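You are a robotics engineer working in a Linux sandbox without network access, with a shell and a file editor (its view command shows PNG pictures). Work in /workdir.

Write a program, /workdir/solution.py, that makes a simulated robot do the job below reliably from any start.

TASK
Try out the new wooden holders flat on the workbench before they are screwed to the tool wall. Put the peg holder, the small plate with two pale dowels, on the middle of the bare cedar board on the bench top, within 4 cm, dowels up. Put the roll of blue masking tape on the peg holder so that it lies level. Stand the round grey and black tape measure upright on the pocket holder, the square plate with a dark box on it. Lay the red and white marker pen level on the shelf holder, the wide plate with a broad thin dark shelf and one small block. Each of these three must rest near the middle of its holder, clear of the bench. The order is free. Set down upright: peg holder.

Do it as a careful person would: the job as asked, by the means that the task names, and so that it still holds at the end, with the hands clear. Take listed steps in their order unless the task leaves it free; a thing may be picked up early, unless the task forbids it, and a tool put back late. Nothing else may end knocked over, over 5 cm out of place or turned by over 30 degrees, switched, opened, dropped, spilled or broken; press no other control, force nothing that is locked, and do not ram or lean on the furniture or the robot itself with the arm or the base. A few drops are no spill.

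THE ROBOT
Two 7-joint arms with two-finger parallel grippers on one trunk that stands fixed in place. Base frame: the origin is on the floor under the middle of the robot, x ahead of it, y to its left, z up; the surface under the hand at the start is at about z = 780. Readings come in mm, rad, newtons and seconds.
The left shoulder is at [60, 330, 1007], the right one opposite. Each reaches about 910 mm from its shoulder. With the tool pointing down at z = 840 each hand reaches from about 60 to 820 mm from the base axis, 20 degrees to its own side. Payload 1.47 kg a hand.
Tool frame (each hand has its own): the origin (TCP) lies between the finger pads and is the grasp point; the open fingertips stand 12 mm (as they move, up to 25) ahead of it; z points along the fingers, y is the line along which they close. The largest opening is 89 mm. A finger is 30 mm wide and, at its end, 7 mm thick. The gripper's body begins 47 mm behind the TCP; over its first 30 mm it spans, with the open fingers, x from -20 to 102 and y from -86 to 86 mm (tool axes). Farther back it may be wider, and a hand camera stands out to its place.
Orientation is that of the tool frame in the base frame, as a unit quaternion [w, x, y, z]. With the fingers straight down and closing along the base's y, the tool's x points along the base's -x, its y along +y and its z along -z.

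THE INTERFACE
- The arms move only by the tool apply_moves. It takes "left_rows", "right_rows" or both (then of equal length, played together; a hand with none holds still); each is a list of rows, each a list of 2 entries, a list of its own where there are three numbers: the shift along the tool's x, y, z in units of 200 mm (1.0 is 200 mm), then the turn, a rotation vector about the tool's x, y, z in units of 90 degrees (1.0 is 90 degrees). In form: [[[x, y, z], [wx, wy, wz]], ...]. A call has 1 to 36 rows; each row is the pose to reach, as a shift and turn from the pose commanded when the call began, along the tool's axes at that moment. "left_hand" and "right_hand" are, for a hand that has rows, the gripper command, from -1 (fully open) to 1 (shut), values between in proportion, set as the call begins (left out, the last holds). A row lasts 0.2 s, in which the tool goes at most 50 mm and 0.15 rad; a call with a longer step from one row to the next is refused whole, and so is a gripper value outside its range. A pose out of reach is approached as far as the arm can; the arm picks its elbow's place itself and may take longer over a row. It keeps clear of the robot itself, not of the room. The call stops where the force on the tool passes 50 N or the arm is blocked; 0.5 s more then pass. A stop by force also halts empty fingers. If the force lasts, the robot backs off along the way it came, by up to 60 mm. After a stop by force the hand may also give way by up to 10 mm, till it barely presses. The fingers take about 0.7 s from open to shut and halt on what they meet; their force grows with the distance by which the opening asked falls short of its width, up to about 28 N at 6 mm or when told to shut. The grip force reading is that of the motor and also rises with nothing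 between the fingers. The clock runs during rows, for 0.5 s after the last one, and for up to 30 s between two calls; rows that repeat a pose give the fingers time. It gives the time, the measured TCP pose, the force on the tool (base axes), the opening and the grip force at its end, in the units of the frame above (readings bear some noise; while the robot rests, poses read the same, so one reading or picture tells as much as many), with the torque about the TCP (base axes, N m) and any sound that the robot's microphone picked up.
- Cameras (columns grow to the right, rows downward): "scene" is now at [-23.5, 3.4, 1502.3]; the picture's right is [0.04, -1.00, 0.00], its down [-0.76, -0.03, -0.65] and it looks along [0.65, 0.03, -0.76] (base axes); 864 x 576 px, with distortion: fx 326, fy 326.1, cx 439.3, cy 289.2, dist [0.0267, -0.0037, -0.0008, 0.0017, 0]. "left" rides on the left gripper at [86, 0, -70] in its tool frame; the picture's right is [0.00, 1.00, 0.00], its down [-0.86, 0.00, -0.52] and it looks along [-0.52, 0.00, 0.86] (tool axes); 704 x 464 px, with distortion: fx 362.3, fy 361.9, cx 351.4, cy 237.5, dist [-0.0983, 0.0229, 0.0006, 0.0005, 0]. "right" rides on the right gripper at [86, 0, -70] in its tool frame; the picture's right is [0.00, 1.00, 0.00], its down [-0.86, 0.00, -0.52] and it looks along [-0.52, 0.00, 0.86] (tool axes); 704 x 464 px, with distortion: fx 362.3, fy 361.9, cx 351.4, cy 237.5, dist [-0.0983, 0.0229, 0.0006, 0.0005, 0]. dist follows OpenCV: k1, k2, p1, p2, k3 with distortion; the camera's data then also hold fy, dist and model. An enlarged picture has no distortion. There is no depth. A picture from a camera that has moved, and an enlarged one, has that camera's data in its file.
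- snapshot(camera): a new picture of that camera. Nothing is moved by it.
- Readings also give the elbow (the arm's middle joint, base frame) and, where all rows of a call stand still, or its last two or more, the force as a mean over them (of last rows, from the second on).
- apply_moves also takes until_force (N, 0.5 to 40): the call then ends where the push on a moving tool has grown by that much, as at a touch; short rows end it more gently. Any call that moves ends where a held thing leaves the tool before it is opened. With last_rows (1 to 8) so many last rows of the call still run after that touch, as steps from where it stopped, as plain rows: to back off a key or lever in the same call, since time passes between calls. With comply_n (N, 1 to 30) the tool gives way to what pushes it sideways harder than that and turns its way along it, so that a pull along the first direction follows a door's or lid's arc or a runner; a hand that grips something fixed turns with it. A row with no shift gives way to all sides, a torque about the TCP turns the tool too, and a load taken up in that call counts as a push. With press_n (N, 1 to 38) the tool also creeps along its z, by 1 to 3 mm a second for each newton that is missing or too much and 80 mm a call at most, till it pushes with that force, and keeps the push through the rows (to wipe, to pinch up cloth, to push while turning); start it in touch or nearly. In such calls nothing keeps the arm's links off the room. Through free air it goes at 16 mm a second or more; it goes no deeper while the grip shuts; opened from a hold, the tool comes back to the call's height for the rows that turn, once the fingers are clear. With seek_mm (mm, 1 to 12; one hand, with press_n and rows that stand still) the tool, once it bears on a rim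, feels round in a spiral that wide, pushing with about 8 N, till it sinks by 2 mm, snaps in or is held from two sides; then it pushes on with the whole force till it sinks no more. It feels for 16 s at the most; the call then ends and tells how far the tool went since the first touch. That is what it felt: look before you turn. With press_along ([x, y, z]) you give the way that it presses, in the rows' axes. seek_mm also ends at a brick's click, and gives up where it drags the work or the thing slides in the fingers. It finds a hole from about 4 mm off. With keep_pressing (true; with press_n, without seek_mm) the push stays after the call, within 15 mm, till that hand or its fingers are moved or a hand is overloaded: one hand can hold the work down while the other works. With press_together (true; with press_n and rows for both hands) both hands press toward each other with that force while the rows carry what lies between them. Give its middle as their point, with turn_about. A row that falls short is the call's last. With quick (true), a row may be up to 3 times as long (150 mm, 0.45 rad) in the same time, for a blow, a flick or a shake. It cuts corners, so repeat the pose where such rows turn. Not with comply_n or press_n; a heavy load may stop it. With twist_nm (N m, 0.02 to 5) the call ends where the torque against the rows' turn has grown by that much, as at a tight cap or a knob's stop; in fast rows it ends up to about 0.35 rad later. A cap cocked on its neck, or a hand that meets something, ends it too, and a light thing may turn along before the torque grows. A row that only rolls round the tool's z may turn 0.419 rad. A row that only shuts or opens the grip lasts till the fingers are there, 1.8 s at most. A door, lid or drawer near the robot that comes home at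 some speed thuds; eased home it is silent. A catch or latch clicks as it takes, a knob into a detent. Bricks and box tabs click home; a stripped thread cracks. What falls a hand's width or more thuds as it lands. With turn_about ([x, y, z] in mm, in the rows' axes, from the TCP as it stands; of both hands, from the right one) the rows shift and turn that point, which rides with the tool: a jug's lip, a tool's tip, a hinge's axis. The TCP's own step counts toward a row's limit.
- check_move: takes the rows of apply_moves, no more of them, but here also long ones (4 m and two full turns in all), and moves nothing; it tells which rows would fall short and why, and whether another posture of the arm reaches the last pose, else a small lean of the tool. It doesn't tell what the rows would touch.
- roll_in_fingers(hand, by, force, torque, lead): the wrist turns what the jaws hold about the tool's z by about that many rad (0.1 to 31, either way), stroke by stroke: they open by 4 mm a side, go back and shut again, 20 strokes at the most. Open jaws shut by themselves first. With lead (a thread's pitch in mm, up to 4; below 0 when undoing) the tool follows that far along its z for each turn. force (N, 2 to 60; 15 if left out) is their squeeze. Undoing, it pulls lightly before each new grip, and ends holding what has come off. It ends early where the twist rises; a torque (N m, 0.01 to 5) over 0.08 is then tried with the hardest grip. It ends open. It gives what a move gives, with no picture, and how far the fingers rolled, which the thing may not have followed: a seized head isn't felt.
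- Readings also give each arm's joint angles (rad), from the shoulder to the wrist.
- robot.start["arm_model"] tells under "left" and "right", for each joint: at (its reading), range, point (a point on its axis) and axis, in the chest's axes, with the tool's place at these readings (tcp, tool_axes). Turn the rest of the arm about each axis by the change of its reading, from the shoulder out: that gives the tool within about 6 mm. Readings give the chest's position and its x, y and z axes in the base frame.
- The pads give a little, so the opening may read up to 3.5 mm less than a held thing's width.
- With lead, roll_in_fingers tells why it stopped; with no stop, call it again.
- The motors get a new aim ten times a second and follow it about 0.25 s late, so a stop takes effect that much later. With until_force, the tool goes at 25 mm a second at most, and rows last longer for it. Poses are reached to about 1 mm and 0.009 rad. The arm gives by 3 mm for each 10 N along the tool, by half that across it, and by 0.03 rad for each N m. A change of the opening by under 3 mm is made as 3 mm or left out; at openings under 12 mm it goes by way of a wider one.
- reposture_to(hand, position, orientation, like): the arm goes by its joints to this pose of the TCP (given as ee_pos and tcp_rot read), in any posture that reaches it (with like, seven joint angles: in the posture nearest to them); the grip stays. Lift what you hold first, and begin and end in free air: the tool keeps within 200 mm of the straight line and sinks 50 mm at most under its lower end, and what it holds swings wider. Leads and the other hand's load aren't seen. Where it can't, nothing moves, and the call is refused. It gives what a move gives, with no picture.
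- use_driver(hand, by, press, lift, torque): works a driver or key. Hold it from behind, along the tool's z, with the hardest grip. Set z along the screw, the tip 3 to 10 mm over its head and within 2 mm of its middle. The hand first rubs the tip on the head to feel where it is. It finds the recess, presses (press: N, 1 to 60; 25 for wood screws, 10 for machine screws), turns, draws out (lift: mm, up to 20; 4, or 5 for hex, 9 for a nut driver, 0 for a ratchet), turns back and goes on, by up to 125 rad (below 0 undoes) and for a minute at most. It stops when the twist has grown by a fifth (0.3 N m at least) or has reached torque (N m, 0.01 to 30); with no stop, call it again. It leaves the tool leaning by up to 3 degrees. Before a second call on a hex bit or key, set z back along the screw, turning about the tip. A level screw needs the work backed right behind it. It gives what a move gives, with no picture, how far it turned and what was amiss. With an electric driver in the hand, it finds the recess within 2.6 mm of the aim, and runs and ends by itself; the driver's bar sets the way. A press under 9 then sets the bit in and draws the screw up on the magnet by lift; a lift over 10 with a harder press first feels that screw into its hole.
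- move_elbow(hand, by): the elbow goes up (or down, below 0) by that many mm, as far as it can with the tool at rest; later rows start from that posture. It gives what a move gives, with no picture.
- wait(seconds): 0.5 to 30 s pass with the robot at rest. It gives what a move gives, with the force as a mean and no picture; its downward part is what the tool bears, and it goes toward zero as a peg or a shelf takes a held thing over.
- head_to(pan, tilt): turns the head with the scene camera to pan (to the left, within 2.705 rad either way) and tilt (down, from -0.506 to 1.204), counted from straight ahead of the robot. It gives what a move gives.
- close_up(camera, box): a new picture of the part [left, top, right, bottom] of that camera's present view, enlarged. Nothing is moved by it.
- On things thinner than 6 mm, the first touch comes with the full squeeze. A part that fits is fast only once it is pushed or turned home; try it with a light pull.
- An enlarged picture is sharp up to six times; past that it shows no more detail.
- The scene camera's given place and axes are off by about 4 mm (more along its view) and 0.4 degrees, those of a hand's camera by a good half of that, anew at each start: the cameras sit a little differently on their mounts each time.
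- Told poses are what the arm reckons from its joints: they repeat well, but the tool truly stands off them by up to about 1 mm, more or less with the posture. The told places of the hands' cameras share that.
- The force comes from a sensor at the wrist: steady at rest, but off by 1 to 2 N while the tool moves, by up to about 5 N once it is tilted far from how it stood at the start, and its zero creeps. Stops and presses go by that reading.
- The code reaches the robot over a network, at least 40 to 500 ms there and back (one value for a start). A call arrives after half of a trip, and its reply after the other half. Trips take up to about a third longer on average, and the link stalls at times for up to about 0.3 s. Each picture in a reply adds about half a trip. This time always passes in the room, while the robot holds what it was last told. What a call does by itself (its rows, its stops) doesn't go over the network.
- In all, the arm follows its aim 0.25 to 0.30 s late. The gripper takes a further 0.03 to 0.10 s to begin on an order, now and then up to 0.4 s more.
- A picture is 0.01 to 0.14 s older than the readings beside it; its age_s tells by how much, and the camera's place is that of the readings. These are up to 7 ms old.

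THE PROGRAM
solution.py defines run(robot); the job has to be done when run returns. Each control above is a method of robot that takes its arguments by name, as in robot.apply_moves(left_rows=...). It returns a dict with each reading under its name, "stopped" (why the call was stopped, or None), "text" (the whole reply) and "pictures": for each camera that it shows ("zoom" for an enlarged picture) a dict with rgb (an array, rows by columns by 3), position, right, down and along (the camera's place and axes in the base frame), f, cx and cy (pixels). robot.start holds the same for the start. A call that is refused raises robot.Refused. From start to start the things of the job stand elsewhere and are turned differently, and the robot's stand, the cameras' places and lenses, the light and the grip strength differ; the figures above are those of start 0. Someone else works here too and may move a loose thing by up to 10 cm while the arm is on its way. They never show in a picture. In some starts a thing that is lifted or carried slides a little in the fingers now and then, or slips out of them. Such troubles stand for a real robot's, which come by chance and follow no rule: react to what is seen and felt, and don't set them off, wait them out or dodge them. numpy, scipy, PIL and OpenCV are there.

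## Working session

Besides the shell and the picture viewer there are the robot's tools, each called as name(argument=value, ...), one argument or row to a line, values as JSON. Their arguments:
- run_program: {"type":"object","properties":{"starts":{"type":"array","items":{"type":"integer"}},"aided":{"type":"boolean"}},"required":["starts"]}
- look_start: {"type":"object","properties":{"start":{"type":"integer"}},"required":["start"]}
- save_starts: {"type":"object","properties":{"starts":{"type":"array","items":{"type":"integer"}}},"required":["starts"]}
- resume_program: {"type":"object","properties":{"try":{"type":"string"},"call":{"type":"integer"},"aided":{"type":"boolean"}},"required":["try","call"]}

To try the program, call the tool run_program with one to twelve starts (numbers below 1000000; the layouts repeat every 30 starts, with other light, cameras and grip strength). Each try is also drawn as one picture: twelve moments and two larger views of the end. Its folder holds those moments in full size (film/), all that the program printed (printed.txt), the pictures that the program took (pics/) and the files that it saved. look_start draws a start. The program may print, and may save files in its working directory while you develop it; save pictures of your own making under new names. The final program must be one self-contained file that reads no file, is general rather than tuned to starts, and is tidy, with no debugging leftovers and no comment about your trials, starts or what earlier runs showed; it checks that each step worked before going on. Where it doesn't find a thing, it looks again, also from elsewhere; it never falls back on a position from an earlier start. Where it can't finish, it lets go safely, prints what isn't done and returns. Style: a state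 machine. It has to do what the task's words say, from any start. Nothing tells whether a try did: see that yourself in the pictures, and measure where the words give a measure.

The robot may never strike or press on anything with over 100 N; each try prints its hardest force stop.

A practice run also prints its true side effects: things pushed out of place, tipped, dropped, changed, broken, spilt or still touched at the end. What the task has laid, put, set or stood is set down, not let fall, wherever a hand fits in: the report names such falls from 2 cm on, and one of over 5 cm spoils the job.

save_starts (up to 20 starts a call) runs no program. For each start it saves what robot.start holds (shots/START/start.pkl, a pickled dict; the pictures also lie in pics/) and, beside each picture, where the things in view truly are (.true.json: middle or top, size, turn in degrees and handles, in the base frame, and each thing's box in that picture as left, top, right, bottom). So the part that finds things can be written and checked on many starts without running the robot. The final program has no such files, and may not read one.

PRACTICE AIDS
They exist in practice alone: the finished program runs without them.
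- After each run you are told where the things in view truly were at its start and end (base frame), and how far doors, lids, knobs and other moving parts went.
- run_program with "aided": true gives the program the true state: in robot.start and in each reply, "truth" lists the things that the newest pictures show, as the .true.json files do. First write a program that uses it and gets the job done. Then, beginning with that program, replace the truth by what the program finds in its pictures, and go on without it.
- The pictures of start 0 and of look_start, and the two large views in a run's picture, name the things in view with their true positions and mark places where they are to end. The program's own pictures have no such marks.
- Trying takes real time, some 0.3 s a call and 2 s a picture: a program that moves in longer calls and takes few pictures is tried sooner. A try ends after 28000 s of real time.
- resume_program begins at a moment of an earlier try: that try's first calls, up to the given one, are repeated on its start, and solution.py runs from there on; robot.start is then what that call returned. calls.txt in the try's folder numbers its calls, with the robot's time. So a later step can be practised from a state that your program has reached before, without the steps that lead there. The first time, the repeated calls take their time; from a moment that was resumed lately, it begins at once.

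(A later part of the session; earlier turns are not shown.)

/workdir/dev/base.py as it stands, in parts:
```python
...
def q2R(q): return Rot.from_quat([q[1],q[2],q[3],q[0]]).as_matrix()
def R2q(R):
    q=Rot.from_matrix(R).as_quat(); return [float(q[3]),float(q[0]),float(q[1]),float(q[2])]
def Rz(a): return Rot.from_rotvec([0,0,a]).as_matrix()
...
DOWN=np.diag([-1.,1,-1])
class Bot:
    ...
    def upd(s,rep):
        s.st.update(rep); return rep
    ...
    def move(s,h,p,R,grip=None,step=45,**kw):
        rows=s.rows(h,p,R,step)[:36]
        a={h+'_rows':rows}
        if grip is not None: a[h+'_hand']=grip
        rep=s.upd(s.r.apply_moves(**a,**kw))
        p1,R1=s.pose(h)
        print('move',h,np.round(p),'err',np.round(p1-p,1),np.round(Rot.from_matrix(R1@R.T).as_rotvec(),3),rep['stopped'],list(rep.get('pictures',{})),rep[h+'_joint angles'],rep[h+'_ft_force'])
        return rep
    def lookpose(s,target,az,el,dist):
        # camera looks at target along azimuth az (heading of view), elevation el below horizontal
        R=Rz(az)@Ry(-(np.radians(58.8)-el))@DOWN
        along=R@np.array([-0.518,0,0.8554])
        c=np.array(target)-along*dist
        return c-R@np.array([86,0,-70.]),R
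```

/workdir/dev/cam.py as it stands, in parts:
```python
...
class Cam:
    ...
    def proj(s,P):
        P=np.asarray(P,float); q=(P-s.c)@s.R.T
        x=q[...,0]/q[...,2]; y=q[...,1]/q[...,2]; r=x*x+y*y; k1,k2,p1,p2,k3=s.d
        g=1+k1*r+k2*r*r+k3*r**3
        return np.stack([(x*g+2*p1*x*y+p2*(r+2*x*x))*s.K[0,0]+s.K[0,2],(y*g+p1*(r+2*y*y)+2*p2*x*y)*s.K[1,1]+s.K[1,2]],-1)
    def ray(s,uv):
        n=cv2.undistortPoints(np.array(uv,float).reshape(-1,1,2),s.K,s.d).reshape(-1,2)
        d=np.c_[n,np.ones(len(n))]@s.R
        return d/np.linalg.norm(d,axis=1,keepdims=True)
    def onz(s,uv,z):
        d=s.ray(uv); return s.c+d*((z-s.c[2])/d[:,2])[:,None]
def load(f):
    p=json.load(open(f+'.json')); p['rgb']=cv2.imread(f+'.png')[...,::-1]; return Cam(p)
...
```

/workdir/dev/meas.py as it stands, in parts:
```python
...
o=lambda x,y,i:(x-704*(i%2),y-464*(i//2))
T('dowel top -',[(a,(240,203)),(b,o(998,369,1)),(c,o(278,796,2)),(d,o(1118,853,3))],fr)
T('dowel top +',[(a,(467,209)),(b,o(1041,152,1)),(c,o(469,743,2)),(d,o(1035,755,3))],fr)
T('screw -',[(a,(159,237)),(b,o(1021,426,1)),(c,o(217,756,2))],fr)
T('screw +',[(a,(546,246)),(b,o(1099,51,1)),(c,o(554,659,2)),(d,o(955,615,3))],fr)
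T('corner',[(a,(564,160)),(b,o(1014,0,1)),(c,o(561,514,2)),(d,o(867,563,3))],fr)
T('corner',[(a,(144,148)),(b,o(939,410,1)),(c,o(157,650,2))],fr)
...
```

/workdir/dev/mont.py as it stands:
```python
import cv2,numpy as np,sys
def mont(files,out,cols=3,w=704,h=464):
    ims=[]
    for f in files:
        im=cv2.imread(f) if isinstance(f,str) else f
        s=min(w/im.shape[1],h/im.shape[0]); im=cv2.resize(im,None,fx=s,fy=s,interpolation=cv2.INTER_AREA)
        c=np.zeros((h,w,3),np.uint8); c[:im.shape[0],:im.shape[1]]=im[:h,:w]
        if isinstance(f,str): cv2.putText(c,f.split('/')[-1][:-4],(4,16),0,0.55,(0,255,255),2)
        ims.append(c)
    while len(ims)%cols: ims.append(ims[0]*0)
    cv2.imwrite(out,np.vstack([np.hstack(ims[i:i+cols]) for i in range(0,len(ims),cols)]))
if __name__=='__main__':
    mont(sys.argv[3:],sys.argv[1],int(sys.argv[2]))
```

```bash
cd /workdir/dev; sed -i 's/(d,o(1118,853,3))\],fr)/(d,o(1035,755.1,3))],fr)/; s/(d,o(1035,755,3))\],fr)/(d,o(1118,853,3))],fr)/; s/,(d,o(955,615,3))//; s/,(d,o(867,563,3))//' meas.py; python3 meas.py | head -14
```

```text
{"position": [362.2, 209.8, 1074.8], "right": [0.0038, 1.0, 0.0041], "down": [0.9994, -0.004, 0.0335], "along": [0.0336, 0.0039, -0.9994], "f": 694.8, "cx": 351.0, "cy": 241.7, "age_s": 0.02}
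dowel top - [359.1 177.9 872. ] [-32.3  12.3  92. ] [5.3, 1.1, 1.3, 3.4]
dowel top + [361.  243.9 871.4] [33.7 11.6 91.4] [5.5, 0.8, 0.9, 4.6]
screw - [369.4 143.5 832.2] [-66.5   1.4  52.2] [2.9, 3.1, 0.9]
screw + [372.8 278.5 831.9] [68.5  0.4 51.9] [2.5, 2.7, 0.5]
corner [339.5 295.7 795.4] [85.1 34.  15.4] [2.2, 3.3, 1.0]
corner [335.4 128.8 796.8] [-81.9  35.2  16.8] [3.8, 4.0, 3.2]
[-82.2  36.8  16. ]
[85.7 34.3 16. ]
[ 85.3 -33.7  16. ]
[-83.2 -31.4  16. ]
[-31.6   2.3  16. ]
[34.6  1.6 16. ]
dowel dia 11.117449987510502 11.44371310121869
```

```bash
cd /workdir; python3 - <<'E'
import pickle,numpy as np
from scipy.spatial.transform import Rotation as Rot
np.set_printoptions(precision=2,suppress=True,linewidth=200)
for s in range(0,20,2):
    d=pickle.load(open(f'shots/{s}/start.pkl','rb'))
    o=[]
    for h in('left','right'):
        q=d[h+'_tcp_rot'];R=Rot.from_quat(q[1:]+q[:1]).as_matrix();p=d['pictures'][h]
        o+=[R.T@(p['position']-d[h+'_ee_pos']),R.T@p['along'],p['f']]
    p=d['pictures']['scene']
    print(s,*o,p['position'],p['f'],p['dist'][:2],d['left_joint angles'][:3],d['right_joint angles'][:3])
E
cat > dev/kin.py <<'E'
class Arm:
    """Batched kinematics of one arm, in the base frame."""
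    def __init__(s, model, chest):
        s.at=np.array(model['at']); s.lo,s.hi=np.array(model['range']).T
        s.point=np.array(model['point'])+chest
        s.axis=np.array(model['axis']); s.axis/=np.linalg.norm(s.axis,axis=1,keepdims=True)
        s.tcp=np.array(model['tcp'])+chest
        s.R0=Rot.from_matrix(np.array(model['tool_axes']).T).as_matrix()
        s.K=[np.cross(np.eye(3),a) for a in s.axis]
    def fk(s,q):
        n=len(q); R=np.tile(np.eye(3),(n,1,1)); t=np.zeros((n,3)); pts=[];axs=[]
        for i in range(7):
            pts.append(R@s.point[i]+t); axs.append(R@s.axis[i])
            a=(q[:,i]-s.at[i])[:,None,None]
            Ri=np.eye(3)+np.sin(a)*s.K[i]+(1-np.cos(a))*(s.K[i]@s.K[i])
            R=R@Ri; t=pts[-1]-R@s.point[i]
        return R@s.tcp+t,R@s.R0,np.stack(pts,1),np.stack(axs,1)
    def ik(s,p,R,q,iters=40):
        q=np.array(q,float); mid=(s.lo+s.hi)/2; half=(s.hi-s.lo)/2
        for k in range(iters):
            tp,tR,pts,axs=s.fk(q)
            e=np.c_[(p-tp)/300,Rot.from_matrix(R@tR.transpose(0,2,1)).as_rotvec()]
            J=np.concatenate([np.cross(axs,tp[:,None]-pts)/300,axs],2).transpose(0,2,1)
            Ji=J.transpose(0,2,1)@np.linalg.inv(J@J.transpose(0,2,1)+np.eye(6)*2e-3)
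            g=-0.3*((q-mid)/half)**5; g[:,2]-=0.15*q[:,2]
            if k>iters-8: g*=0
            dq=(Ji@(e-(J@g[...,None])[...,0])[...,None])[...,0]+g
            dq*=np.minimum(1,0.4/np.abs(dq).max(1).clip(1e-9))[:,None]
            q=np.clip(q+dq,s.lo+0.05,s.hi-0.05)
        tp,tR,pts,axs=s.fk(q)
        err=np.linalg.norm(p-tp,axis=1)+300*Rot.from_matrix(R@tR.transpose(0,2,1)).magnitude()
        return q,err
    def solve(s,p,R):
        az=np.arctan2(p[1]-s.point[0][1],p[0]-s.point[0][0])*s.axis[0][2]
        q0=np.array([[az,0.2,0,1.5,0,1.3,j] for j in(-2.4,-0.8,0.8,2.4)])
        q,err=s.ik(np.tile(p,(4,1)),np.tile(R,(4,1,1)),q0,80)
        i=np.argmin(err+np.abs(q[:,2])+np.abs(q[:,4])); return q[i],err[i]
E
cat > dev/ex2.py <<'E'
def run(robot):
    np.set_printoptions(precision=2,suppress=True,linewidth=200)
    b=Bot(robot)
    T={t['name']:t for t in robot.start['truth']}
    A={h:Arm(robot.start['arm_model'][h],np.array(robot.start['chest position'])) for h in('left','right')}
    def post(h,p,R):
        q,e=A[h].solve(np.array(p,float),R)
        t=b.st['clock']
        try:
            rep=b.upd(robot.reposture_to(hand=h,position=[float(x) for x in p],orientation=R2q(R),like=q.tolist()))
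            print('post',h,p,q,e,rep[h+'_joint angles'],rep[h+'_ee_pos'],rep['clock']-t,rep['stopped'])
        except robot.Refused as x: print('refused',x,q,e)
    def zoom(cam,P,half):
        p=robot.snapshot(camera=cam)['pictures'][cam]
        d=np.array(P)-p['position']; u=p['cx']+p['f']*d@p['right']/(d@p['along']); v=p['cy']+p['f']*d@p['down']/(d@p['along'])
        robot.close_up(camera=cam,box=[int(u-half*1.5),int(v-half),int(u+half*1.5),int(v+half)])
    post('right',[250,-520,1080],DOWN)
    post('left',[250,520,1080],DOWN)
    b.upd(robot.head_to(pan=0,tilt=0.87))
    robot.snapshot(camera='scene')
    robot.close_up(camera='scene',box=[216,170,648,458])
    z=np.array([0,-1.,0]); v=np.array([0.65,0,-0.76]); v/=np.linalg.norm(v)
    P=np.array([400,-40,1020.])
    for x in (v,np.cross(v,z)):
        R=np.c_[x,np.cross(z,x),z]
        post('left',P,R)
        for g in ((-1,0.25,0.6) if x is v else (0.6,)):
            rep=b.upd(robot.apply_moves(left_rows=[[[0,0,0],[0,0,0]]]*3,left_hand=g)); print(g,rep['left_finger_gap'],rep['left_ee_pos'],rep['left_tcp_rot'])
            zoom('scene',P-z*70,65)
    b.upd(robot.apply_moves(left_rows=[[[0,0,0],[0,0,0]]]*3,left_hand=-1))
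    c=np.array(T['peg holder']['centre']);c[2]=872
    p,R=b.lookpose(c,0,np.radians(90),150); post('left',p,R)
    zoom('left',c,75)
    c=np.array(T['masking tape']['centre']);c[2]=805
    p,R=b.lookpose(c,0,np.radians(90),217); b.move('left',p,R)
    zoom('left',c,100)
    post('left',[400,300,950],DOWN)
    r=robot.check_move(left_rows=[[[-1,0,0],[0,0,0]],[[-2,0,0],[0,0,0]],[[-2,0,0],[0,0,1]],[[0,0,0],[0,0,1]]]); print(r)
    r=robot.check_move(left_rows=[[[-1,0,0],[0,0,0]]]); print(r)
    for p,y in (([600,300,950],0),([700,100,950],0),([600,0,950],60),([400,100,950],120),([400,450,950],200),([650,450,950],280),([300,300,950],180),([300,300,950],90),([400,300,950],0)):
        b.move('left',p,Rz(np.radians(y))@DOWN); print('    mine',A['left'].solve(np.array(p,float),Rz(np.radians(y))@DOWN),b.st['left_elbow'])
E
cat dev/base.py dev/kin.py dev/ex2.py > solution.py
```

```text
0 [ 86.    0.7 -69.6] [-0.52 -0.    0.86] 362.3 [ 86.6   -1.04 -70.1 ] [-0.52  0.    0.86] 362.3 [ -23.5    3.4 1502.3] 326.0 [ 0.03 -0.  ] [0.925, -0.522, -0.499] [0.641, -0.136, 0.061]
2 [ 85.7  -1.1 -69.7] [-0.52 -0.    0.86] 362.3 [ 84.    0.3 -70.1] [-0.52  0.    0.86] 362.3 [ -35.6   10.6 1488.5] 326.4 [ 0.03 -0.  ] [1.141, -0.747, -0.644] [0.784, -0.258, -0.119]
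4 [ 85.2  -0.7 -69.9] [-0.52  0.    0.86] 362.3 [ 84.6    0.43 -69.8 ] [-0.52  0.    0.86] 362.3 [ -33.2   14.  1491.7] 425.6 [ 0.03 -0.  ] [1.433, -0.915, -0.681] [0.646, -0.195, 0.023]
6 [ 85.4  -0.8 -69.7] [-0.52  0.    0.86] 362.3 [ 85.06   0.47 -70.07] [-0.52 -0.    0.86] 362.3 [ -25.9  -20.2 1502.6] 426.3 [ 0.03 -0.  ] [0.693, -0.262, -0.244] [1.395, -0.572, -0.81]
8 [ 85.56  -0.43 -69.67] [-0.52 -0.    0.86] 362.3 [ 84.5   0.4 -69.8] [-0.52  0.    0.86] 362.3 [ -24.7    1.4 1499.5] 375.6 [ 0.03 -0.  ] [1.075, -0.482, -0.41] [1.129, -0.475, -0.431]
10 [ 85.06   0.2  -69.87] [-0.52  0.    0.86] 362.3 [ 86.2    0.73 -70.2 ] [-0.52  0.    0.86] 362.3 [ -25.4   -9.8 1500.3] 398.5 [ 0.03 -0.  ] [1.457, -0.721, -0.805] [1.016, -0.353, -0.335]
12 [ 84.9  -0.1 -69.8] [-0.52 -0.    0.86] 362.3 [ 86.2   1.3 -69.8] [-0.52 -0.    0.86] 362.3 [ -36.4   -7.3 1487.3] 349.8 [ 0.03 -0.  ] [1.108, -0.449, -0.431] [0.822, -0.286, -0.166]
14 [ 86.46   0.12 -69.47] [-0.52  0.    0.86] 362.3 [ 85.9  -1.4 -69.6] [-0.52 -0.    0.86] 362.3 [ -28.6   14.9 1497.2] 428.3 [ 0.03 -0.  ] [-1.36, -0.284, 0.34] [0.463, 0.063, 0.154]
16 [ 84.8  -0.3 -69.5] [-0.52  0.    0.86] 362.3 [ 85.4   1.5 -70. ] [-0.52  0.    0.86] 362.3 [ -34.5    7.9 1489.2] 409.0 [ 0.03 -0.  ] [1.248, -0.852, -0.833] [0.175, 0.07, 0.363]
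18 [ 85.    0.2 -69.6] [-0.52  0.    0.86] 362.3 [ 85.9   1.1 -69.9] [-0.52  0.    0.86] 362.3 [ -36.    -2.7 1487.3] 376.9 [ 0.03 -0.  ] [1.325, -0.841, -0.649] [0.632, -0.168, 0.063]
```

run_program(
  starts=[1],
  aided=true,
)

```text
start 1: the program ran to its end; ended at 74 s after 38 calls; force stops 0; side effects: none; picture: runs/003_start1/film.png
truly, at the start (base frame, mm): peg holder middle [372.0, 210.0, 826.0], turned 89.0 degrees; cedar offcut middle [564.0, -2.0, 788.0], turned -87.0 degrees; masking tape middle [389.0, 19.0, 792.0], turned -172.0 degrees; tape measure middle [416.0, -146.0, 813.0], turned -156.0 degrees; pocket holder middle [419.0, -319.0, 818.0], turned -32.0 degrees; marker pen middle [724.0, -12.0, 789.0], turned -81.0 degrees; shelf holder middle [496.0, 356.0, 823.0], turned -9.0 degrees; wood screw middle [493.0, 338.0, 809.0], turned 28.0 degrees; wood screw middle [374.0, 278.0, 809.0], turned 126.0 degrees; wood screw middle [506.0, 421.0, 809.0], turned -9.0 degrees; wood screw middle [370.0, 142.0, 809.0], turned 89.0 degrees; wood screw middle [636.0, 536.0, 809.0], turned -47.0 degrees; left bench drawer middle [525.0, 272.0, 645.0], slid to 0.0 (shut 0.0, open 360.0); clamp screw middle [610.0, -247.0, 793.0], turned to -0.0 degrees (shut 0.0, open 360.0); clamp holder middle [707.0, 525.0, 825.0], turned -84.0 degrees
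truly, at the end (base frame, mm): peg holder middle [372.0, 210.0, 826.0], turned 89.0 degrees; cedar offcut middle [564.0, -2.0, 788.0], turned -87.0 degrees; masking tape middle [389.0, 19.0, 792.0], turned -172.0 degrees; tape measure middle [416.0, -146.0, 813.0], turned -156.0 degrees; pocket holder middle [419.0, -319.0, 818.0], turned -32.0 degrees; marker pen middle [724.0, -12.0, 789.0], turned -81.0 degrees; shelf holder middle [496.0, 356.0, 823.0], turned -9.0 degrees; wood screw middle [374.0, 278.0, 809.0], turned 126.0 degrees; wood screw middle [493.0, 338.0, 809.0], turned 28.0 degrees; wood screw middle [370.0, 142.0, 809.0], turned 89.0 degrees; left bench drawer middle [525.0, 272.0, 645.0], slid to 0.0 (shut 0.0, open 360.0); pencil middle [451.0, -530.0, 784.0], turned -90.0 degrees; clamp holder middle [707.0, 525.0, 825.0], turned -84.0 degrees
truly, parts that move: left bench drawer slides from 0 (shut) to 360 (open) mm: 0 at the start, 0 to 0 on the way, 0 at the end; clamp screw turns from 0 (shut) to 360 (open) degrees: -0 at the start, -0 to -0 on the way, -0 at the end; right bench drawer slides from 0 (shut) to 360 (open) mm: 0 at the start, 0 to 0 on the way, 0 at the end; clamp pad slides from -18 (shut) to 120 (open) mm: -0 at the start, -0 to -0 on the way, -0 at the end
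.0, 825.0], 'size': [85.0, 200.0, 91.0], 'yaw': -84.0, 'tilt': 0, 'foot_top_z': [780.0, 871.0]}], 'pictures': {}}
move left [600 300 950] err [ 1.4 -0.1 -1. ] [-0.    0.01  0.  ] None [] [2.122, -0.918, -1.599, 1.7, -0.92, 1.475, -2.501] [0.5, -0.1, -0.3]
    mine (array([-0.3 ,  0.27,  0.4 ,  1.78, -0.12,  1.12, -3.  ]), np.float64(0.58409667645803)) [227.0, 500.9, 1184.0]
move left [700 100 950] err [-0.7  2.2  0.4] [0.01 0.   0.01] None [] [3.063, -1.108, -1.911, 0.789, -1.016, 1.676, -2.478] [0.3, 0.6, -0.2]
    mine (array([ 0.21,  0.87,  0.31,  0.84, -0.23,  1.46, -2.71]), np.float64(5.259073495996352e-09)) [332.8, 301.9, 1122.0]
move left [600   0 950] err [-1.4 -0.8 -0.2] [ 0.  0. -0.] None [] [3.012, -0.948, -1.901, 1.227, -0.878, 1.52, -1.127] [0.2, -0.1, -0.1]
    mine (array([ 0.53,  0.59,  0.02,  1.27, -0.01,  1.28, -1.54]), np.float64(3.341745442520696e-13)) [311.9, 312.9, 1163.9]
move left [400 100 950] err [ 0.7  1.  -1. ] [-0.   -0.01 -0.  ] None [] [1.904, -0.534, -1.164, 2.265, -0.545, 1.154, -0.016] [0.3, 0.0, -0.2]
    mine (array([ 0.59, -0.18,  0.  ,  2.28,  0.  ,  1.04, -0.45]), np.float64(4.1636359032509887e-13)) [149.2, 437.9, 1269.8]
move left [400 450 950] err [ 1.  -2.   0.1] [ 0.    0.01 -0.  ] None [] [0.948, -0.817, -1.056, 2.384, -0.716, 1.325, 0.628] [0.1, 0.0, -0.3]
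    mine (array([-0.34, -0.35, -0.  ,  2.44, -0.  ,  1.05,  0.01]), np.float64(3.0653781634313234e-13)) [-17.0, 516.1, 1227.0]
move left [650 450 950] err [ 1.1 -0.9 -1. ] [-0.    0.01 -0.  ] None [] [2.264, -0.682, -2.168, 1.429, -0.564, 1.33, 1.869] [1.0, -0.1, -0.3]
    mine (array([-0.19,  0.46, -0.02,  1.47,  0.01,  1.21,  1.54]), np.float64(5.027568987688504e-13)) [226.1, 462.0, 1216.0]
move left [300 300 950] err [-1.   1.2 -0.8] [ 0. -0.  0.] None [] [1.0, -1.114, -0.679, 2.721, -0.606, 1.45, 0.74] [0.0, -0.7, 0.1]
    mine (array([ 0.13, -0.84, -0.  ,  2.76, -0.  ,  1.22,  0.13]), np.float64(2.9211826183329634e-13)) [-43.9, 554.0, 1172.8]
move left [300 300 950] err [0.1 1.4 0.4] [-0.  0.  0.] None [] [1.347, -1.4, -0.82, 2.67, -0.815, 1.724, -0.567] [0.1, -0.1, -0.2]
    mine (array([ 0.16, -0.84, -0.03,  2.76, -0.03,  1.22, -1.42]), np.float64(2.957580788468355e-13)) [34.9, 614.0, 1092.0]
move left [400 300 950] err [ 0.  -0.4  0.1] [-0. -0.  0.] None [] [1.766, -1.546, -0.998, 2.374, -1.122, 1.936, -2.053] [-0.2, 0.0, -0.4]
    mine (array([ 0.88, -0.56, -0.71,  2.48, -0.39,  1.14, -2.71]), np.float64(3.203498339449957e-13)) [160.0, 607.7, 1042.0]
```

```bash
cd /workdir/runs/003_start1; cut -c1-900 printed.txt | head -16; cat calls.txt | head -45 | cut -c1-150; ls pics/*zoom.png; cd pics; python3 ../../../dev/mont.py /workdir/v/a.png 2 $(ls *zoom.png | sed -n 2,7p)
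```

```text
post right [250, -520, 1080] [-1.19 -0.75  0.26  2.32  0.17  1.55  2.14] 4.276570954962079e-13 [-1.171, -0.75, 0.246, 2.323, 0.168, 1.552, 2.149] [249.7, -519.8, 1080.3] 6.1 None
post left [250, 520, 1080] [-1.19 -0.75  0.26  2.32  0.17  1.55  2.14] 3.750340920335109e-13 [-1.159, -0.745, 0.243, 2.321, 0.162, 1.55, 2.161] [250.6, 519.8, 1079.6] 6.5 None
post left [ 400.  -40. 1020.] [ 0.4  -0.02 -0.    2.49  1.89  1.33 -0.07] 3.3564146493937734e-13 [0.281, -0.023, 0.115, 2.491, 1.885, 1.328, -0.075] [400.1, -40.2, 1019.8] 4.299999999999999 None
-1 88.8 [400.2, -39.8, 1020.0] [0.641, 0.644, 0.295, -0.295]
0.25 32.8 [400.3, -39.8, 1020.0] [0.641, 0.644, 0.295, -0.295]
0.6 17.9 [400.3, -39.7, 1020.0] [0.641, 0.644, 0.295, -0.295]
post left [ 400.  -40. 1020.] [-0.02  0.53  0.36  2.27 -1.35 -1.3  -1.97] 4.890770392857952e-13 [-0.829, 1.501, 1.511, 2.101, -2.826, -0.311, -1.009] [400.0, -39.8, 1020.0] 7.0 None
0.6 17.9 [400.1, -40.0, 1019.9] [-0.247, -0.244, -0.663, 0.664]
post left [409.31 210.   917.58] [ 0.07  0.16  0.18  1.99  0.11  1.52 -2.91] 5.076641265441828e-13 [0.021, 0.157, 0.237, 1.993, 0.101, 1.522, -2.909] [409.9, 209.8, 918.1] 4.800000000000004 None
move left [426.  19. 918.] err [-0.7  0.2 -1.6] [ 0.01  0.   -0.  ] None [] [0.298, 0.473, 0.33, 1.59, 0.157, 1.553, -2.553] [1.3, 1.5, -1.2]
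post left [400, 300, 950] [ 0.88 -0.56 -0.71  2.48 -0.39  1.14 -2.71] 3.203498339449957e-13 [0.869, -0.559, -0.696, 2.487, -0.384, 1.131, -2.719] [399.4, 299.6, 949.8] 3.0999999999999943 None
{'stopped': None, 'text': 'left hand would fall short: row 2, 3, 4 (row 2: the arm is stretched; short by 46.0 mm and 0.0 rad; another posture of the arm reaches the last pose)', 'left hand would fall short': 'row 2, 3, 4 (row 2: the arm is stretched; short by 46.0 mm and 0.0 rad; another posture of the arm reaches the last pose)', 'truth': [{'name': 'peg holder', 'centre': [372.0, 210.0, 826.0], 'size': [170.0, 70.0, 92.0], 'yaw': 89.0, 'tilt': 0, 'foot_top_z': [780.0, 872.0]}, {'name': 'cedar offcut', 'centre': [564.0, -2.0, 788.0], 'size': [300.0, 138.0, 16.0], 'yaw': -87.0, 'tilt': 0, 'foot_top_z': [780.0, 796.0]}, {'name': 'masking tape', 'centre': [389.0, 19.0, 792.0], 'size': [112.0, 112.0, 25.0], 'yaw': -172.0, 'tilt': 0, 'foot_top_z': [780.0, 805.0]}, {'name': 'tape measure', 'centre': [416.0, -146.0, 813.0], 'size': [72.0, 32.0, 67.0], 'yaw': -156.0, 'tilt': 1, 'foot_top_z': [7
{'stopped': None, 'text': 'every row is in reach', 'every row is in reach': '', 'truth': [{'name': 'peg holder', 'centre': [372.0, 210.0, 826.0], 'size': [170.0, 70.0, 92.0], 'yaw': 89.0, 'tilt': 0, 'foot_top_z': [780.0, 872.0]}, {'name': 'cedar offcut', 'centre': [564.0, -2.0, 788.0], 'size': [300.0, 138.0, 16.0], 'yaw': -87.0, 'tilt': 0, 'foot_top_z': [780.0, 796.0]}, {'name': 'masking tape', 'centre': [389.0, 19.0, 792.0], 'size': [112.0, 112.0, 25.0], 'yaw': -172.0, 'tilt': 0, 'foot_top_z': [780.0, 805.0]}, {'name': 'tape measure', 'centre': [416.0, -146.0, 813.0], 'size': [72.0, 32.0, 67.0], 'yaw': -156.0, 'tilt': 1, 'foot_top_z': [780.0, 847.0]}, {'name': 'pocket holder', 'centre': [419.0, -319.0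, 818.0], 'size': [130.0, 130.0, 76.0], 'yaw': -32.0, 'tilt': 0, 'foot_top_z': [780.0, 856.0]}, {'name': 'marker pen', 'centre': [724.0, -12.0, 789.0], 'size': [135.0, 20.0, 18.0], 'yaw': -
move left [600 300 950] err [ 1.4 -0.1 -1. ] [-0.    0.01  0.  ] None [] [2.122, -0.918, -1.599, 1.7, -0.92, 1.475, -2.501] [0.5, -0.1, -0.3]
    mine (array([-0.3 ,  0.27,  0.4 ,  1.78, -0.12,  1.12, -3.  ]), np.float64(0.58409667645803)) [227.0, 500.9, 1184.0]
move left [700 100 950] err [-0.7  2.2  0.4] [0.01 0.   0.01] None [] [3.063, -1.108, -1.911, 0.789, -1.016, 1.676, -2.478] [0.3, 0.6, -0.2]
1 6.1 s reposture_to
2 12.6 s reposture_to
3 13.9 s head_to
4 14.2 s snapshot
5 14.6 s close_up
6 18.2 s reposture_to
7 19.6 s apply_moves
8 19.8 s snapshot
9 20.2 s close_up
10 22.4 s apply_moves
11 22.7 s snapshot
12 23.1 s close_up
13 24.8 s apply_moves
14 25.0 s snapshot
15 25.4 s close_up
16 31.8 s reposture_to
17 33.2 s apply_moves
18 33.5 s snapshot
19 33.8 s close_up
20 35.9 s apply_moves
21 40.7 s reposture_to
22 41.0 s snapshot
23 41.4 s close_up
24 43.2 s apply_moves
25 43.5 s snapshot
26 43.8 s close_up
27 46.3 s reposture_to
28 46.5 s check_move
29 46.8 s check_move
30 49.3 s apply_moves
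31 51.1 s apply_moves
32 53.6 s apply_moves
33 56.0 s apply_moves
34 59.6 s apply_moves
35 62.5 s apply_moves
36 66.1 s apply_moves
37 70.1 s apply_moves
38 73.4 s apply_moves
pics/007_zoom.png
pics/012_zoom.png
pics/015_zoom.png
pics/018_zoom.png
pics/023_zoom.png
pics/028_zoom.png
pics/031_zoom.png
```

View /workdir/v/a.png

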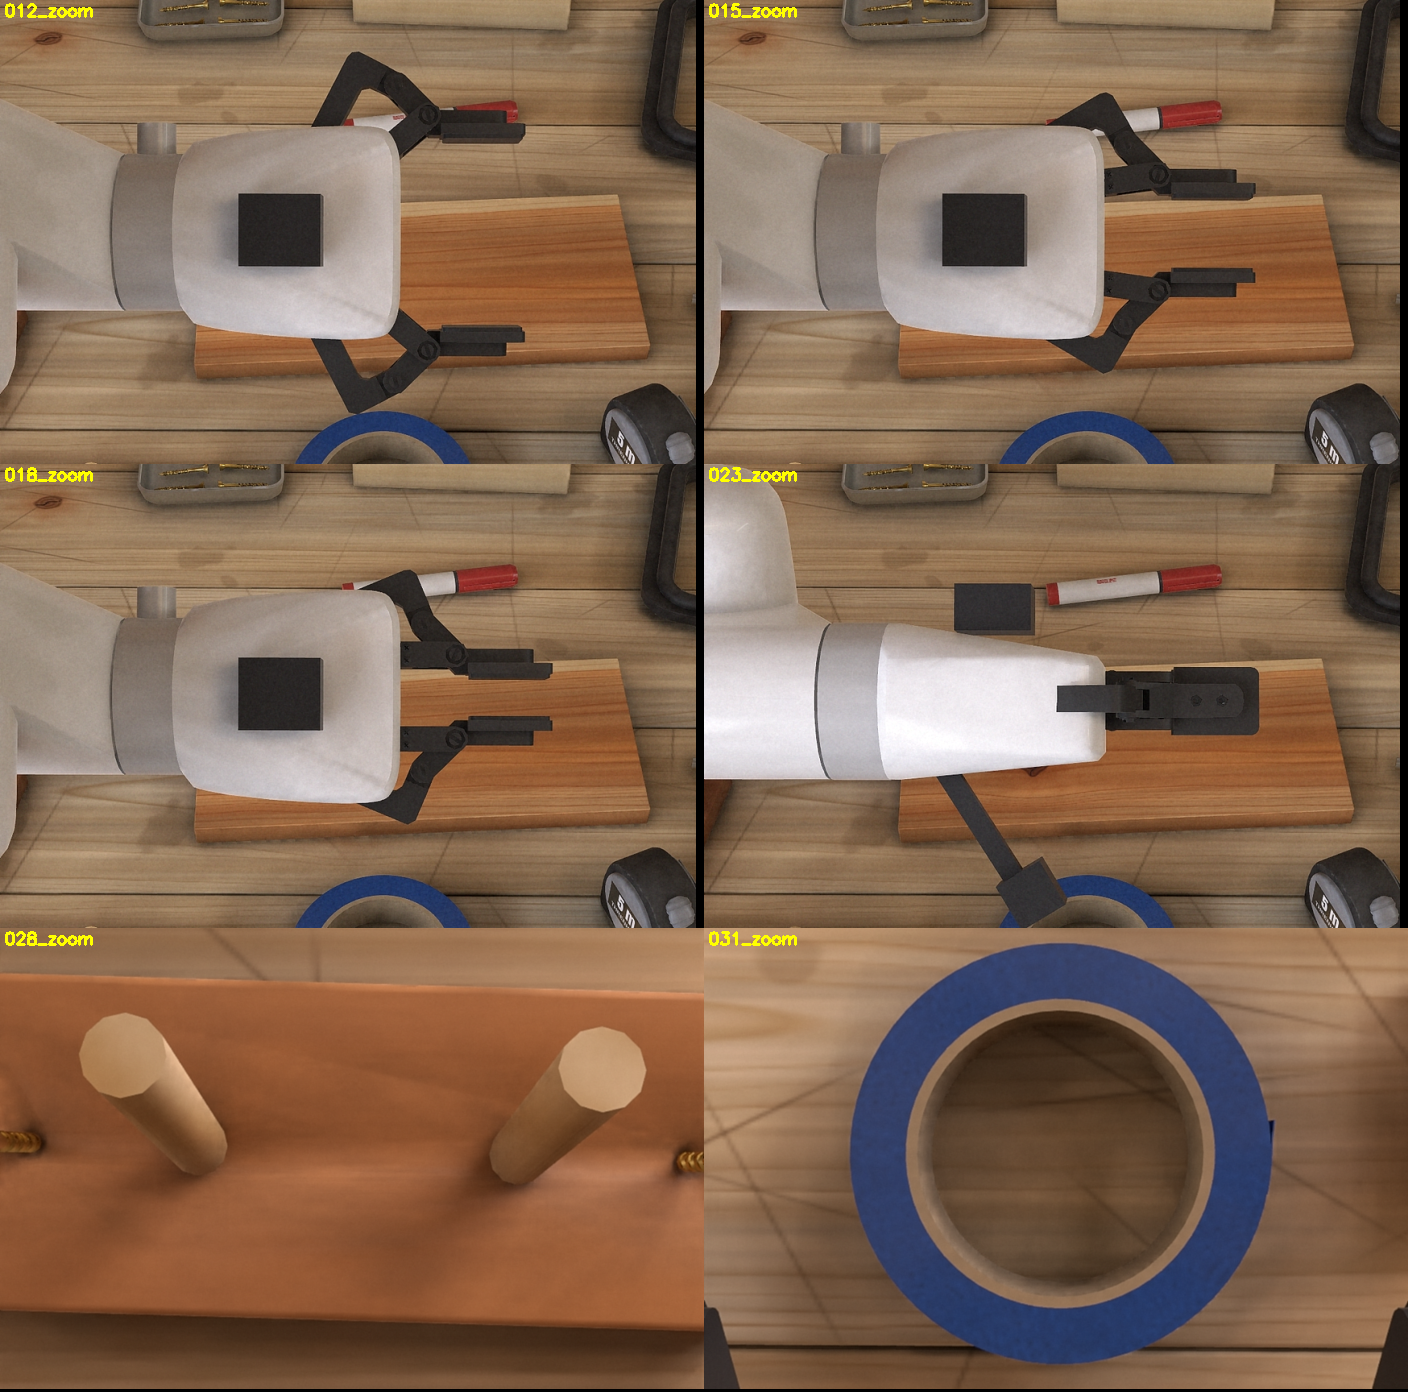

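```bash
cd /workdir/dev; cat > meas2.py <<'E'
from cam import *
from base import *
np.set_printoptions(precision=1,suppress=True,linewidth=200)
D='/workdir/runs/003_start1/pics/'
L=lambda n:load(D+n+'_zoom')
o=lambda x,y,i:(x-704*(i%2),y-464*(i//2))
def tool(c,uv,R,ax,off):
    P=np.array([400.2,-39.8,1020]);n=R[:,ax];d=c.ray(uv)[0]
    t=((P+n*off-c.c)@n)/(d@n);return R.T@(c.c+t*d-P)
R=q2R([0.641,0.644,0.295,-0.295])
for nm,i,pts in (('012',0,[(523,142,-15),(523,327,-15),(525,124,15),(506,111,-8),(506,356,-8),(443,110,-8),(404,75,-6),(358,52,-6),(356,413,-6),(313,125,-6),(400,235,0),(385,127,0),(385,338,0),(180,150,0),(239,194,-50),(322,266,-50),(138,122,0),(176,122,0),(118,155,0),(118,310,0)]),
  ('015',1,[(1253,199,-15),(1253,268,-15),(1236,170,-8),(1236,296,-8),(1160,160,-8),(1105,93,-6),(1107,372,-6)]),
  ('018',2,[(550,679,-15),(550,717,-15),(533,649,-8),(533,745,-8),(458,640,-8),(432,615,-6),(413,571,-6),(413,822,-6)])):
    c=L(nm)
    for u,v,off in pts: print(nm,(u,v),tool(c,o(u,v,i),R,0,off))
R=q2R([-0.247,-0.244,-0.663,0.664]);c=L('023');s=np.sign((c.c-[400,-40,1020])@R[:,1])
for u,v,off in [(1258,668,16),(1258,735,16),(1172,668,16),(1243,700,22),(1057,686,55),(1057,712,55),(1105,658,40),(1105,755,40),(885,624,30),(885,779,30),(955,584,15),(1033,634,15),(1067,902,12),(1043,858,12),(997,887,12),(1025,927,12),(940,776,4)]:
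    print((u,v),tool(c,o(u,v,3),R,1,off*s))
a=L('028');b=L('031')
w=a.onz([o(79,1055,4),o(165,1055,4),o(559,1069,4),o(646,1069,4)],871.2);print(w,np.linalg.norm(w[0]-w[3]),np.linalg.norm(w[0]-w[1]),np.linalg.norm(w[1]-w[2]))
w=a.onz([o(350,978,4),o(350,1320,4)],796);print('plate w',np.linalg.norm(w[0]-w[1]))
w=b.onz([o(850,1152,5),o(906,1152,5),o(917,1152,5),o(1203,1152,5),o(1215,1152,5),o(1272,1152,5)],804.5);print([np.linalg.norm(w[i]-w[5-i]) for i in range(3)])
E
python3 meas2.py
```

```text
012 (523, 142) [-15.   55.9 -35.4]
012 (523, 327) [-15.  -14.4 -35.1]
012 (525, 124) [ 15.   66.1 -34.4]
012 (506, 111) [ -8.   68.5 -41.9]
012 (506, 356) [ -8.  -25.7 -41.6]
012 (443, 110) [ -8.   68.8 -66.1]
012 (404, 75) [ -6.   82.5 -81.3]
012 (358, 52) [ -6.   91.2 -99.1]
012 (356, 413) [ -6.  -48.  -99.4]
012 (313, 125) [  -6.    63.1 -116.3]
012 (400, 235) [  0.   21.1 -83. ]
012 (385, 127) [ -0.   63.1 -89. ]
012 (385, 338) [  0.  -19.1 -88.8]
012 (180, 150) [  -0.    53.8 -168.8]
012 (239, 194) [ -50.    33.3 -137.6]
012 (322, 266) [ -50.     7.6 -107.7]
012 (138, 122) [  -0.    64.6 -185.1]
012 (176, 122) [   0.    64.7 -170.3]
012 (118, 155) [  -0.    51.8 -192.9]
012 (118, 310) [   0.    -8.5 -192.8]
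015 (1253, 199) [-15.   34.3 -25.4]
015 (1253, 268) [-15.    8.  -25.3]
015 (1236, 170) [ -8.   45.9 -31.8]
015 (1236, 296) [ -8.   -2.6 -31.7]
015 (1160, 160) [ -8.   49.6 -61.1]
015 (1105, 93) [ -6.   75.5 -82.4]
015 (1107, 372) [ -6.  -32.1 -81.3]
018 (550, 679) [-15.   28.2 -25. ]
018 (550, 717) [-15.   13.8 -25. ]
018 (533, 649) [ -8.   40.1 -31.4]
018 (533, 745) [ -8.    3.2 -31.3]
018 (458, 640) [ -8.   43.5 -60.3]
018 (432, 615) [ -6.   53.2 -70.4]
018 (413, 571) [ -6.   70.1 -77.8]
018 (413, 822) [ -6.  -26.7 -77.5]
(1258, 668) [-32.5 -16.  -23.3]
(1258, 735) [ -7.1 -16.  -23.4]
(1172, 668) [-32.7 -16.  -55.9]
(1243, 700) [-20.1 -22.  -29.1]
(1057, 686) [-23.9 -55.  -95.9]
(1057, 712) [-14.6 -55.  -96. ]
(1105, 658) [-34.8 -40.  -79.8]
(1105, 755) [  0.6 -40.  -79.9]
(885, 624) [ -48.6  -30.  -162. ]
(885, 779) [   9.   -30.  -162.4]
(955, 584) [ -65.   -15.  -138.3]
(1033, 634) [ -45.9  -15.  -108.7]
(1067, 902) [ 56.4 -12.  -96.6]
(1043, 858) [  39.5  -12.  -105.7]
(997, 887) [  50.5  -12.  -123.4]
(1025, 927) [  65.9  -12.  -112.7]
(940, 776) [   7.9   -4.  -146.3]
[[357.8 172.1 871.2]
 [357.8 183.9 871.2]
 [359.7 238.  871.2]
 [359.7 249.9 871.2]] 77.83280373685594 11.806324016932944 54.102610186198284
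plate w 70.40280886823798
[np.float64(112.04147734912452), np.float64(82.03962641940643), np.float64(75.93291922948887)]
```

View /workdir/runs/003_start1/pics/007_zoom.png

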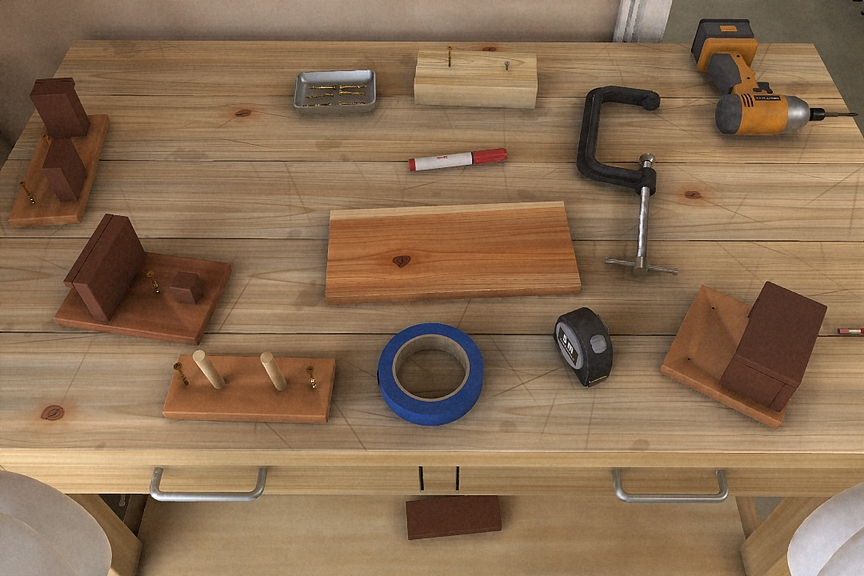

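```bash
cd /workdir/runs/003_start1/pics; ls; for f in 000_scene 006_scene 007_zoom 011_scene 012_zoom; do cat $f.json; echo; done; python3 - <<'E'
import sys;sys.path.insert(0,'/workdir/dev')
from cam import *
for n in('011_scene','012_zoom'):
    c=load(n);print(c.rgb.shape,c.proj([400,-40,1020]),c.proj([389,19,805]))
E
```

```text
000_left.json
000_left.png
000_right.json
000_right.png
000_scene.json
000_scene.png
006_scene.json
006_scene.png
007_zoom.json
007_zoom.png
011_scene.json
011_scene.png
012_zoom.json
012_zoom.png
014_scene.json
014_scene.png
015_zoom.json
015_zoom.png
017_scene.json
017_scene.png
018_zoom.json
018_zoom.png
022_scene.json
022_scene.png
023_zoom.json
023_zoom.png
027_left.json
027_left.png
028_zoom.json
028_zoom.png
030_left.json
030_left.png
031_zoom.json
031_zoom.png
{"position": [-22.2, 11.7, 1505.5], "right": [0.1445, -0.9895, 0.0], "down": [-0.7229, -0.1056, -0.6829], "along": [0.6757, 0.0987, -0.7305], "f": 371.3, "cx": 439.3, "cy": 289.2, "fy": 371.4, "dist": [0.0267, -0.0037, -0.0008, 0.0017, 0], "model": "radial", "age_s": 0.038}
{"position": [-24.0, -0.0, 1501.5], "right": [-0.0002, -1.0, 0.0], "down": [-0.7639, 0.0002, -0.6454], "along": [0.6454, -0.0001, -0.7639], "f": 371.3, "cx": 439.3, "cy": 289.2, "fy": 371.4, "dist": [0.0267, -0.0037, -0.0008, 0.0017, 0], "model": "radial", "age_s": 0.019}
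{"position": [-24.0, -0.0, 1501.5], "right": [-0.0002, -1.0, 0.0], "down": [-0.7639, 0.0002, -0.6454], "along": [0.6454, -0.0002, -0.7639], "f": 745.8, "cx": 447.4, "cy": 238.4, "age_s": 0.044}
{"position": [-24.0, -0.0, 1501.5], "right": [-0.0002, -1.0, 0.0], "down": [-0.7639, 0.0002, -0.6454], "along": [0.6454, -0.0002, -0.7639], "f": 371.3, "cx": 439.3, "cy": 289.2, "fy": 371.4, "dist": [0.0267, -0.0037, -0.0008, 0.0017, 0], "model": "radial", "age_s": 0.014}
{"position": [-24.0, -0.0, 1501.5], "right": [-0.0002, -1.0, 0.0], "down": [-0.7639, 0.0002, -0.6454], "along": [0.6454, -0.0002, -0.7639], "f": 1646.5, "cx": 511.1, "cy": 324.0, "age_s": 0.042}
(576, 864, 3) [462.40245695 281.58789762] [430.43019065 351.5512867 ]
(576, 864, 3) [613.49726498 290.27157586] [471.70342316 600.34065276]
```

```bash
cd /workdir/dev; sed -i 's/tool(c,o(u,v,i),R,0,off)/tool(c,np.array(o(u,v,i))*576\/464,R,0,off)/; s/tool(c,o(u,v,3),R,1,off\*s)/tool(c,np.array(o(u,v,3))*576\/464,R,1,off*s)/' meas2.py; python3 meas2.py | head -52 | paste - - 
```

```text
012 (523, 142) [-15.   43.1  12.7]	012 (523, 327) [-15.  -44.3  13. ]
012 (525, 124) [15.  54.4 16.2]	012 (506, 111) [-8.  58.4  5.1]
012 (506, 356) [ -8.  -58.6   5.6]	012 (443, 110) [ -8.   58.8 -25. ]
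012 (404, 75) [ -6.   75.6 -43.7]	012 (358, 52) [ -6.   86.5 -65.7]
012 (356, 413) [ -6.  -86.4 -66.1]	012 (313, 125) [ -6.   51.5 -87.2]
012 (400, 235) [  0.   -0.9 -45.4]	012 (385, 127) [  0.   51.3 -52.8]
012 (385, 338) [  0.  -50.8 -52.4]	012 (180, 150) [  -0.    39.8 -151.8]
012 (239, 194) [ -50.    16.6 -116.8]	012 (322, 266) [-50.  -15.4 -79.7]
012 (138, 122) [   0.    53.2 -172.1]	012 (176, 122) [   0.    53.3 -153.8]
012 (118, 155) [   0.    37.3 -181.8]	012 (118, 310) [   0.   -37.7 -181.6]
015 (1253, 199) [-15.   16.2  25.1]	015 (1253, 268) [-15.  -16.4  25.2]
015 (1236, 170) [-8.  30.3 17.6]	015 (1236, 296) [ -8.  -29.9  17.9]
015 (1160, 160) [ -8.   34.9 -18.7]	015 (1105, 93) [ -6.   67.  -45.1]
015 (1107, 372) [ -6.  -66.6 -43.6]	018 (550, 679) [-15.    8.7  25.6]
018 (550, 717) [-15.   -9.3  25.7]	018 (533, 649) [-8.  23.1 18.1]
018 (533, 745) [ -8.  -22.7  18.3]	018 (458, 640) [ -8.   27.3 -17.7]
018 (432, 615) [ -6.   39.3 -30.1]	018 (413, 571) [ -6.   60.3 -39.3]
018 (413, 822) [ -6.  -59.9 -38.9]	(1258, 668) [-13.6 -16.   27.5]
(1258, 735) [ 18.  -16.   27.3]	(1172, 668) [-13.8 -16.  -13.1]
(1243, 700) [  1.5 -22.   19.8]	(1057, 686) [ -4.7 -55.  -65.7]
(1057, 712) [  6.8 -55.  -65.7]	(1105, 658) [-17.6 -40.  -44.5]
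(1105, 755) [ 26.4 -40.  -44.7]	(885, 624) [ -34.2  -30.  -145.9]
(885, 779) [  37.3  -30.  -146.3]	(955, 584) [ -53.9  -15.  -115.3]
(1033, 634) [-30.2 -15.  -78.6]	(1067, 902) [ 97.  -12.  -63.3]
(1043, 858) [ 76.  -12.  -74.6]	(997, 887) [ 89.7 -12.  -96.5]
(1025, 927) [108.8 -12.  -83.3]	(940, 776) [  37.2   -4.  -124.4]
```

```bash
cd /workdir/dev; grep -E "^move left" ../runs/003_start1/printed.txt | cut -c1-200; cat > simik.py <<'E'
exec(open('base.py').read()); exec(open('kin.py').read())
import re
np.set_printoptions(precision=2,suppress=True,linewidth=200)
d=pickle.load(open('../shots/1/start.pkl','rb'))
A=Arm(d['arm_model']['left'],np.array(d['chest position']))
Q=[[0.869, -0.559, -0.696, 2.487, -0.384, 1.131, -2.719]]+[eval(re.findall(r'\[\] (\[.*?\])',l)[0]) for l in open('../runs/003_start1/printed.txt') if l.startswith('move left')][1:]
for q0,q1 in zip(Q,Q[1:]):
    p0,R0,_,_=A.fk(np.array([q0]));p1,R1,_,_=A.fk(np.array([q1]))
    w=Rot.from_matrix(R0[0].T@R1[0]).as_rotvec();q=np.array([q0])
    for t in np.linspace(0,1,60):
        p=p0+(p1-p0)*t;R=R0@Rot.from_rotvec(w*t).as_matrix()
        for k in range(2):
            tp,tR,pts,axs=A.fk(q)
            e=np.c_[(p-tp)/300,Rot.from_matrix(R@tR.transpose(0,2,1)).as_rotvec()]
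            J=np.concatenate([np.cross(axs,tp[:,None]-pts)/300,axs],2).transpose(0,2,1)
            q=q+np.linalg.pinv(J[0])@e[0]
    print(np.array(q1),q[0])
E
python3 simik.py
```

```text
move left [426.  19. 918.] err [-0.7  0.2 -1.6] [ 0.01  0.   -0.  ] None [] [0.298, 0.473, 0.33, 1.59, 0.157, 1.553, -2.553] [1.3, 1.5, -1.2]
move left [600 300 950] err [ 1.4 -0.1 -1. ] [-0.    0.01  0.  ] None [] [2.122, -0.918, -1.599, 1.7, -0.92, 1.475, -2.501] [0.5, -0.1, -0.3]
move left [700 100 950] err [-0.7  2.2  0.4] [0.01 0.   0.01] None [] [3.063, -1.108, -1.911, 0.789, -1.016, 1.676, -2.478] [0.3, 0.6, -0.2]
move left [600   0 950] err [-1.4 -0.8 -0.2] [ 0.  0. -0.] None [] [3.012, -0.948, -1.901, 1.227, -0.878, 1.52, -1.127] [0.2, -0.1, -0.1]
move left [400 100 950] err [ 0.7  1.  -1. ] [-0.   -0.01 -0.  ] None [] [1.904, -0.534, -1.164, 2.265, -0.545, 1.154, -0.016] [0.3, 0.0, -0.2]
move left [400 450 950] err [ 1.  -2.   0.1] [ 0.    0.01 -0.  ] None [] [0.948, -0.817, -1.056, 2.384, -0.716, 1.325, 0.628] [0.1, 0.0, -0.3]
move left [650 450 950] err [ 1.1 -0.9 -1. ] [-0.    0.01 -0.  ] None [] [2.264, -0.682, -2.168, 1.429, -0.564, 1.33, 1.869] [1.0, -0.1, -0.3]
move left [300 300 950] err [-1.   1.2 -0.8] [ 0. -0.  0.] None [] [1.0, -1.114, -0.679, 2.721, -0.606, 1.45, 0.74] [0.0, -0.7, 0.1]
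move left [300 300 950] err [0.1 1.4 0.4] [-0.  0.  0.] None [] [1.347, -1.4, -0.82, 2.67, -0.815, 1.724, -0.567] [0.1, -0.1, -0.2]
move left [400 300 950] err [ 0.  -0.4  0.1] [-0. -0.  0.] None [] [1.766, -1.546, -0.998, 2.374, -1.122, 1.936, -2.053] [-0.2, 0.0, -0.4]
[ 2.12 -0.92 -1.6   1.7  -0.92  1.48 -2.5 ] [ 0.83  0.39 -0.91  1.76  0.33  1.17 -3.31]
[ 3.06 -1.11 -1.91  0.79 -1.02  1.68 -2.48] [ 3.06 -1.11 -1.92  0.79 -1.01  1.67 -2.48]
[ 3.01 -0.95 -1.9   1.23 -0.88  1.52 -1.13] [ 3.02 -0.94 -1.92  1.23 -0.86  1.51 -1.13]
[ 1.9  -0.53 -1.16  2.27 -0.55  1.15 -0.02] [ 1.95 -0.58 -1.19  2.26 -0.59  1.18  0.02]
[ 0.95 -0.82 -1.06  2.38 -0.72  1.32  0.63] [ 0.94 -0.81 -1.05  2.38 -0.71  1.32  0.62]
[ 2.26 -0.68 -2.17  1.43 -0.56  1.33  1.87] [ 2.26 -0.68 -2.16  1.43 -0.57  1.33  1.87]
[ 1.   -1.11 -0.68  2.72 -0.61  1.45  0.74] [ 1.02 -1.13 -0.69  2.72 -0.62  1.46  0.75]
[ 1.35 -1.4  -0.82  2.67 -0.81  1.72 -0.57] [ 1.35 -1.4  -0.82  2.67 -0.82  1.73 -0.56]
[ 1.77 -1.55 -1.    2.37 -1.12  1.94 -2.05] [ 1.76 -1.54 -1.    2.37 -1.12  1.93 -2.05]
```

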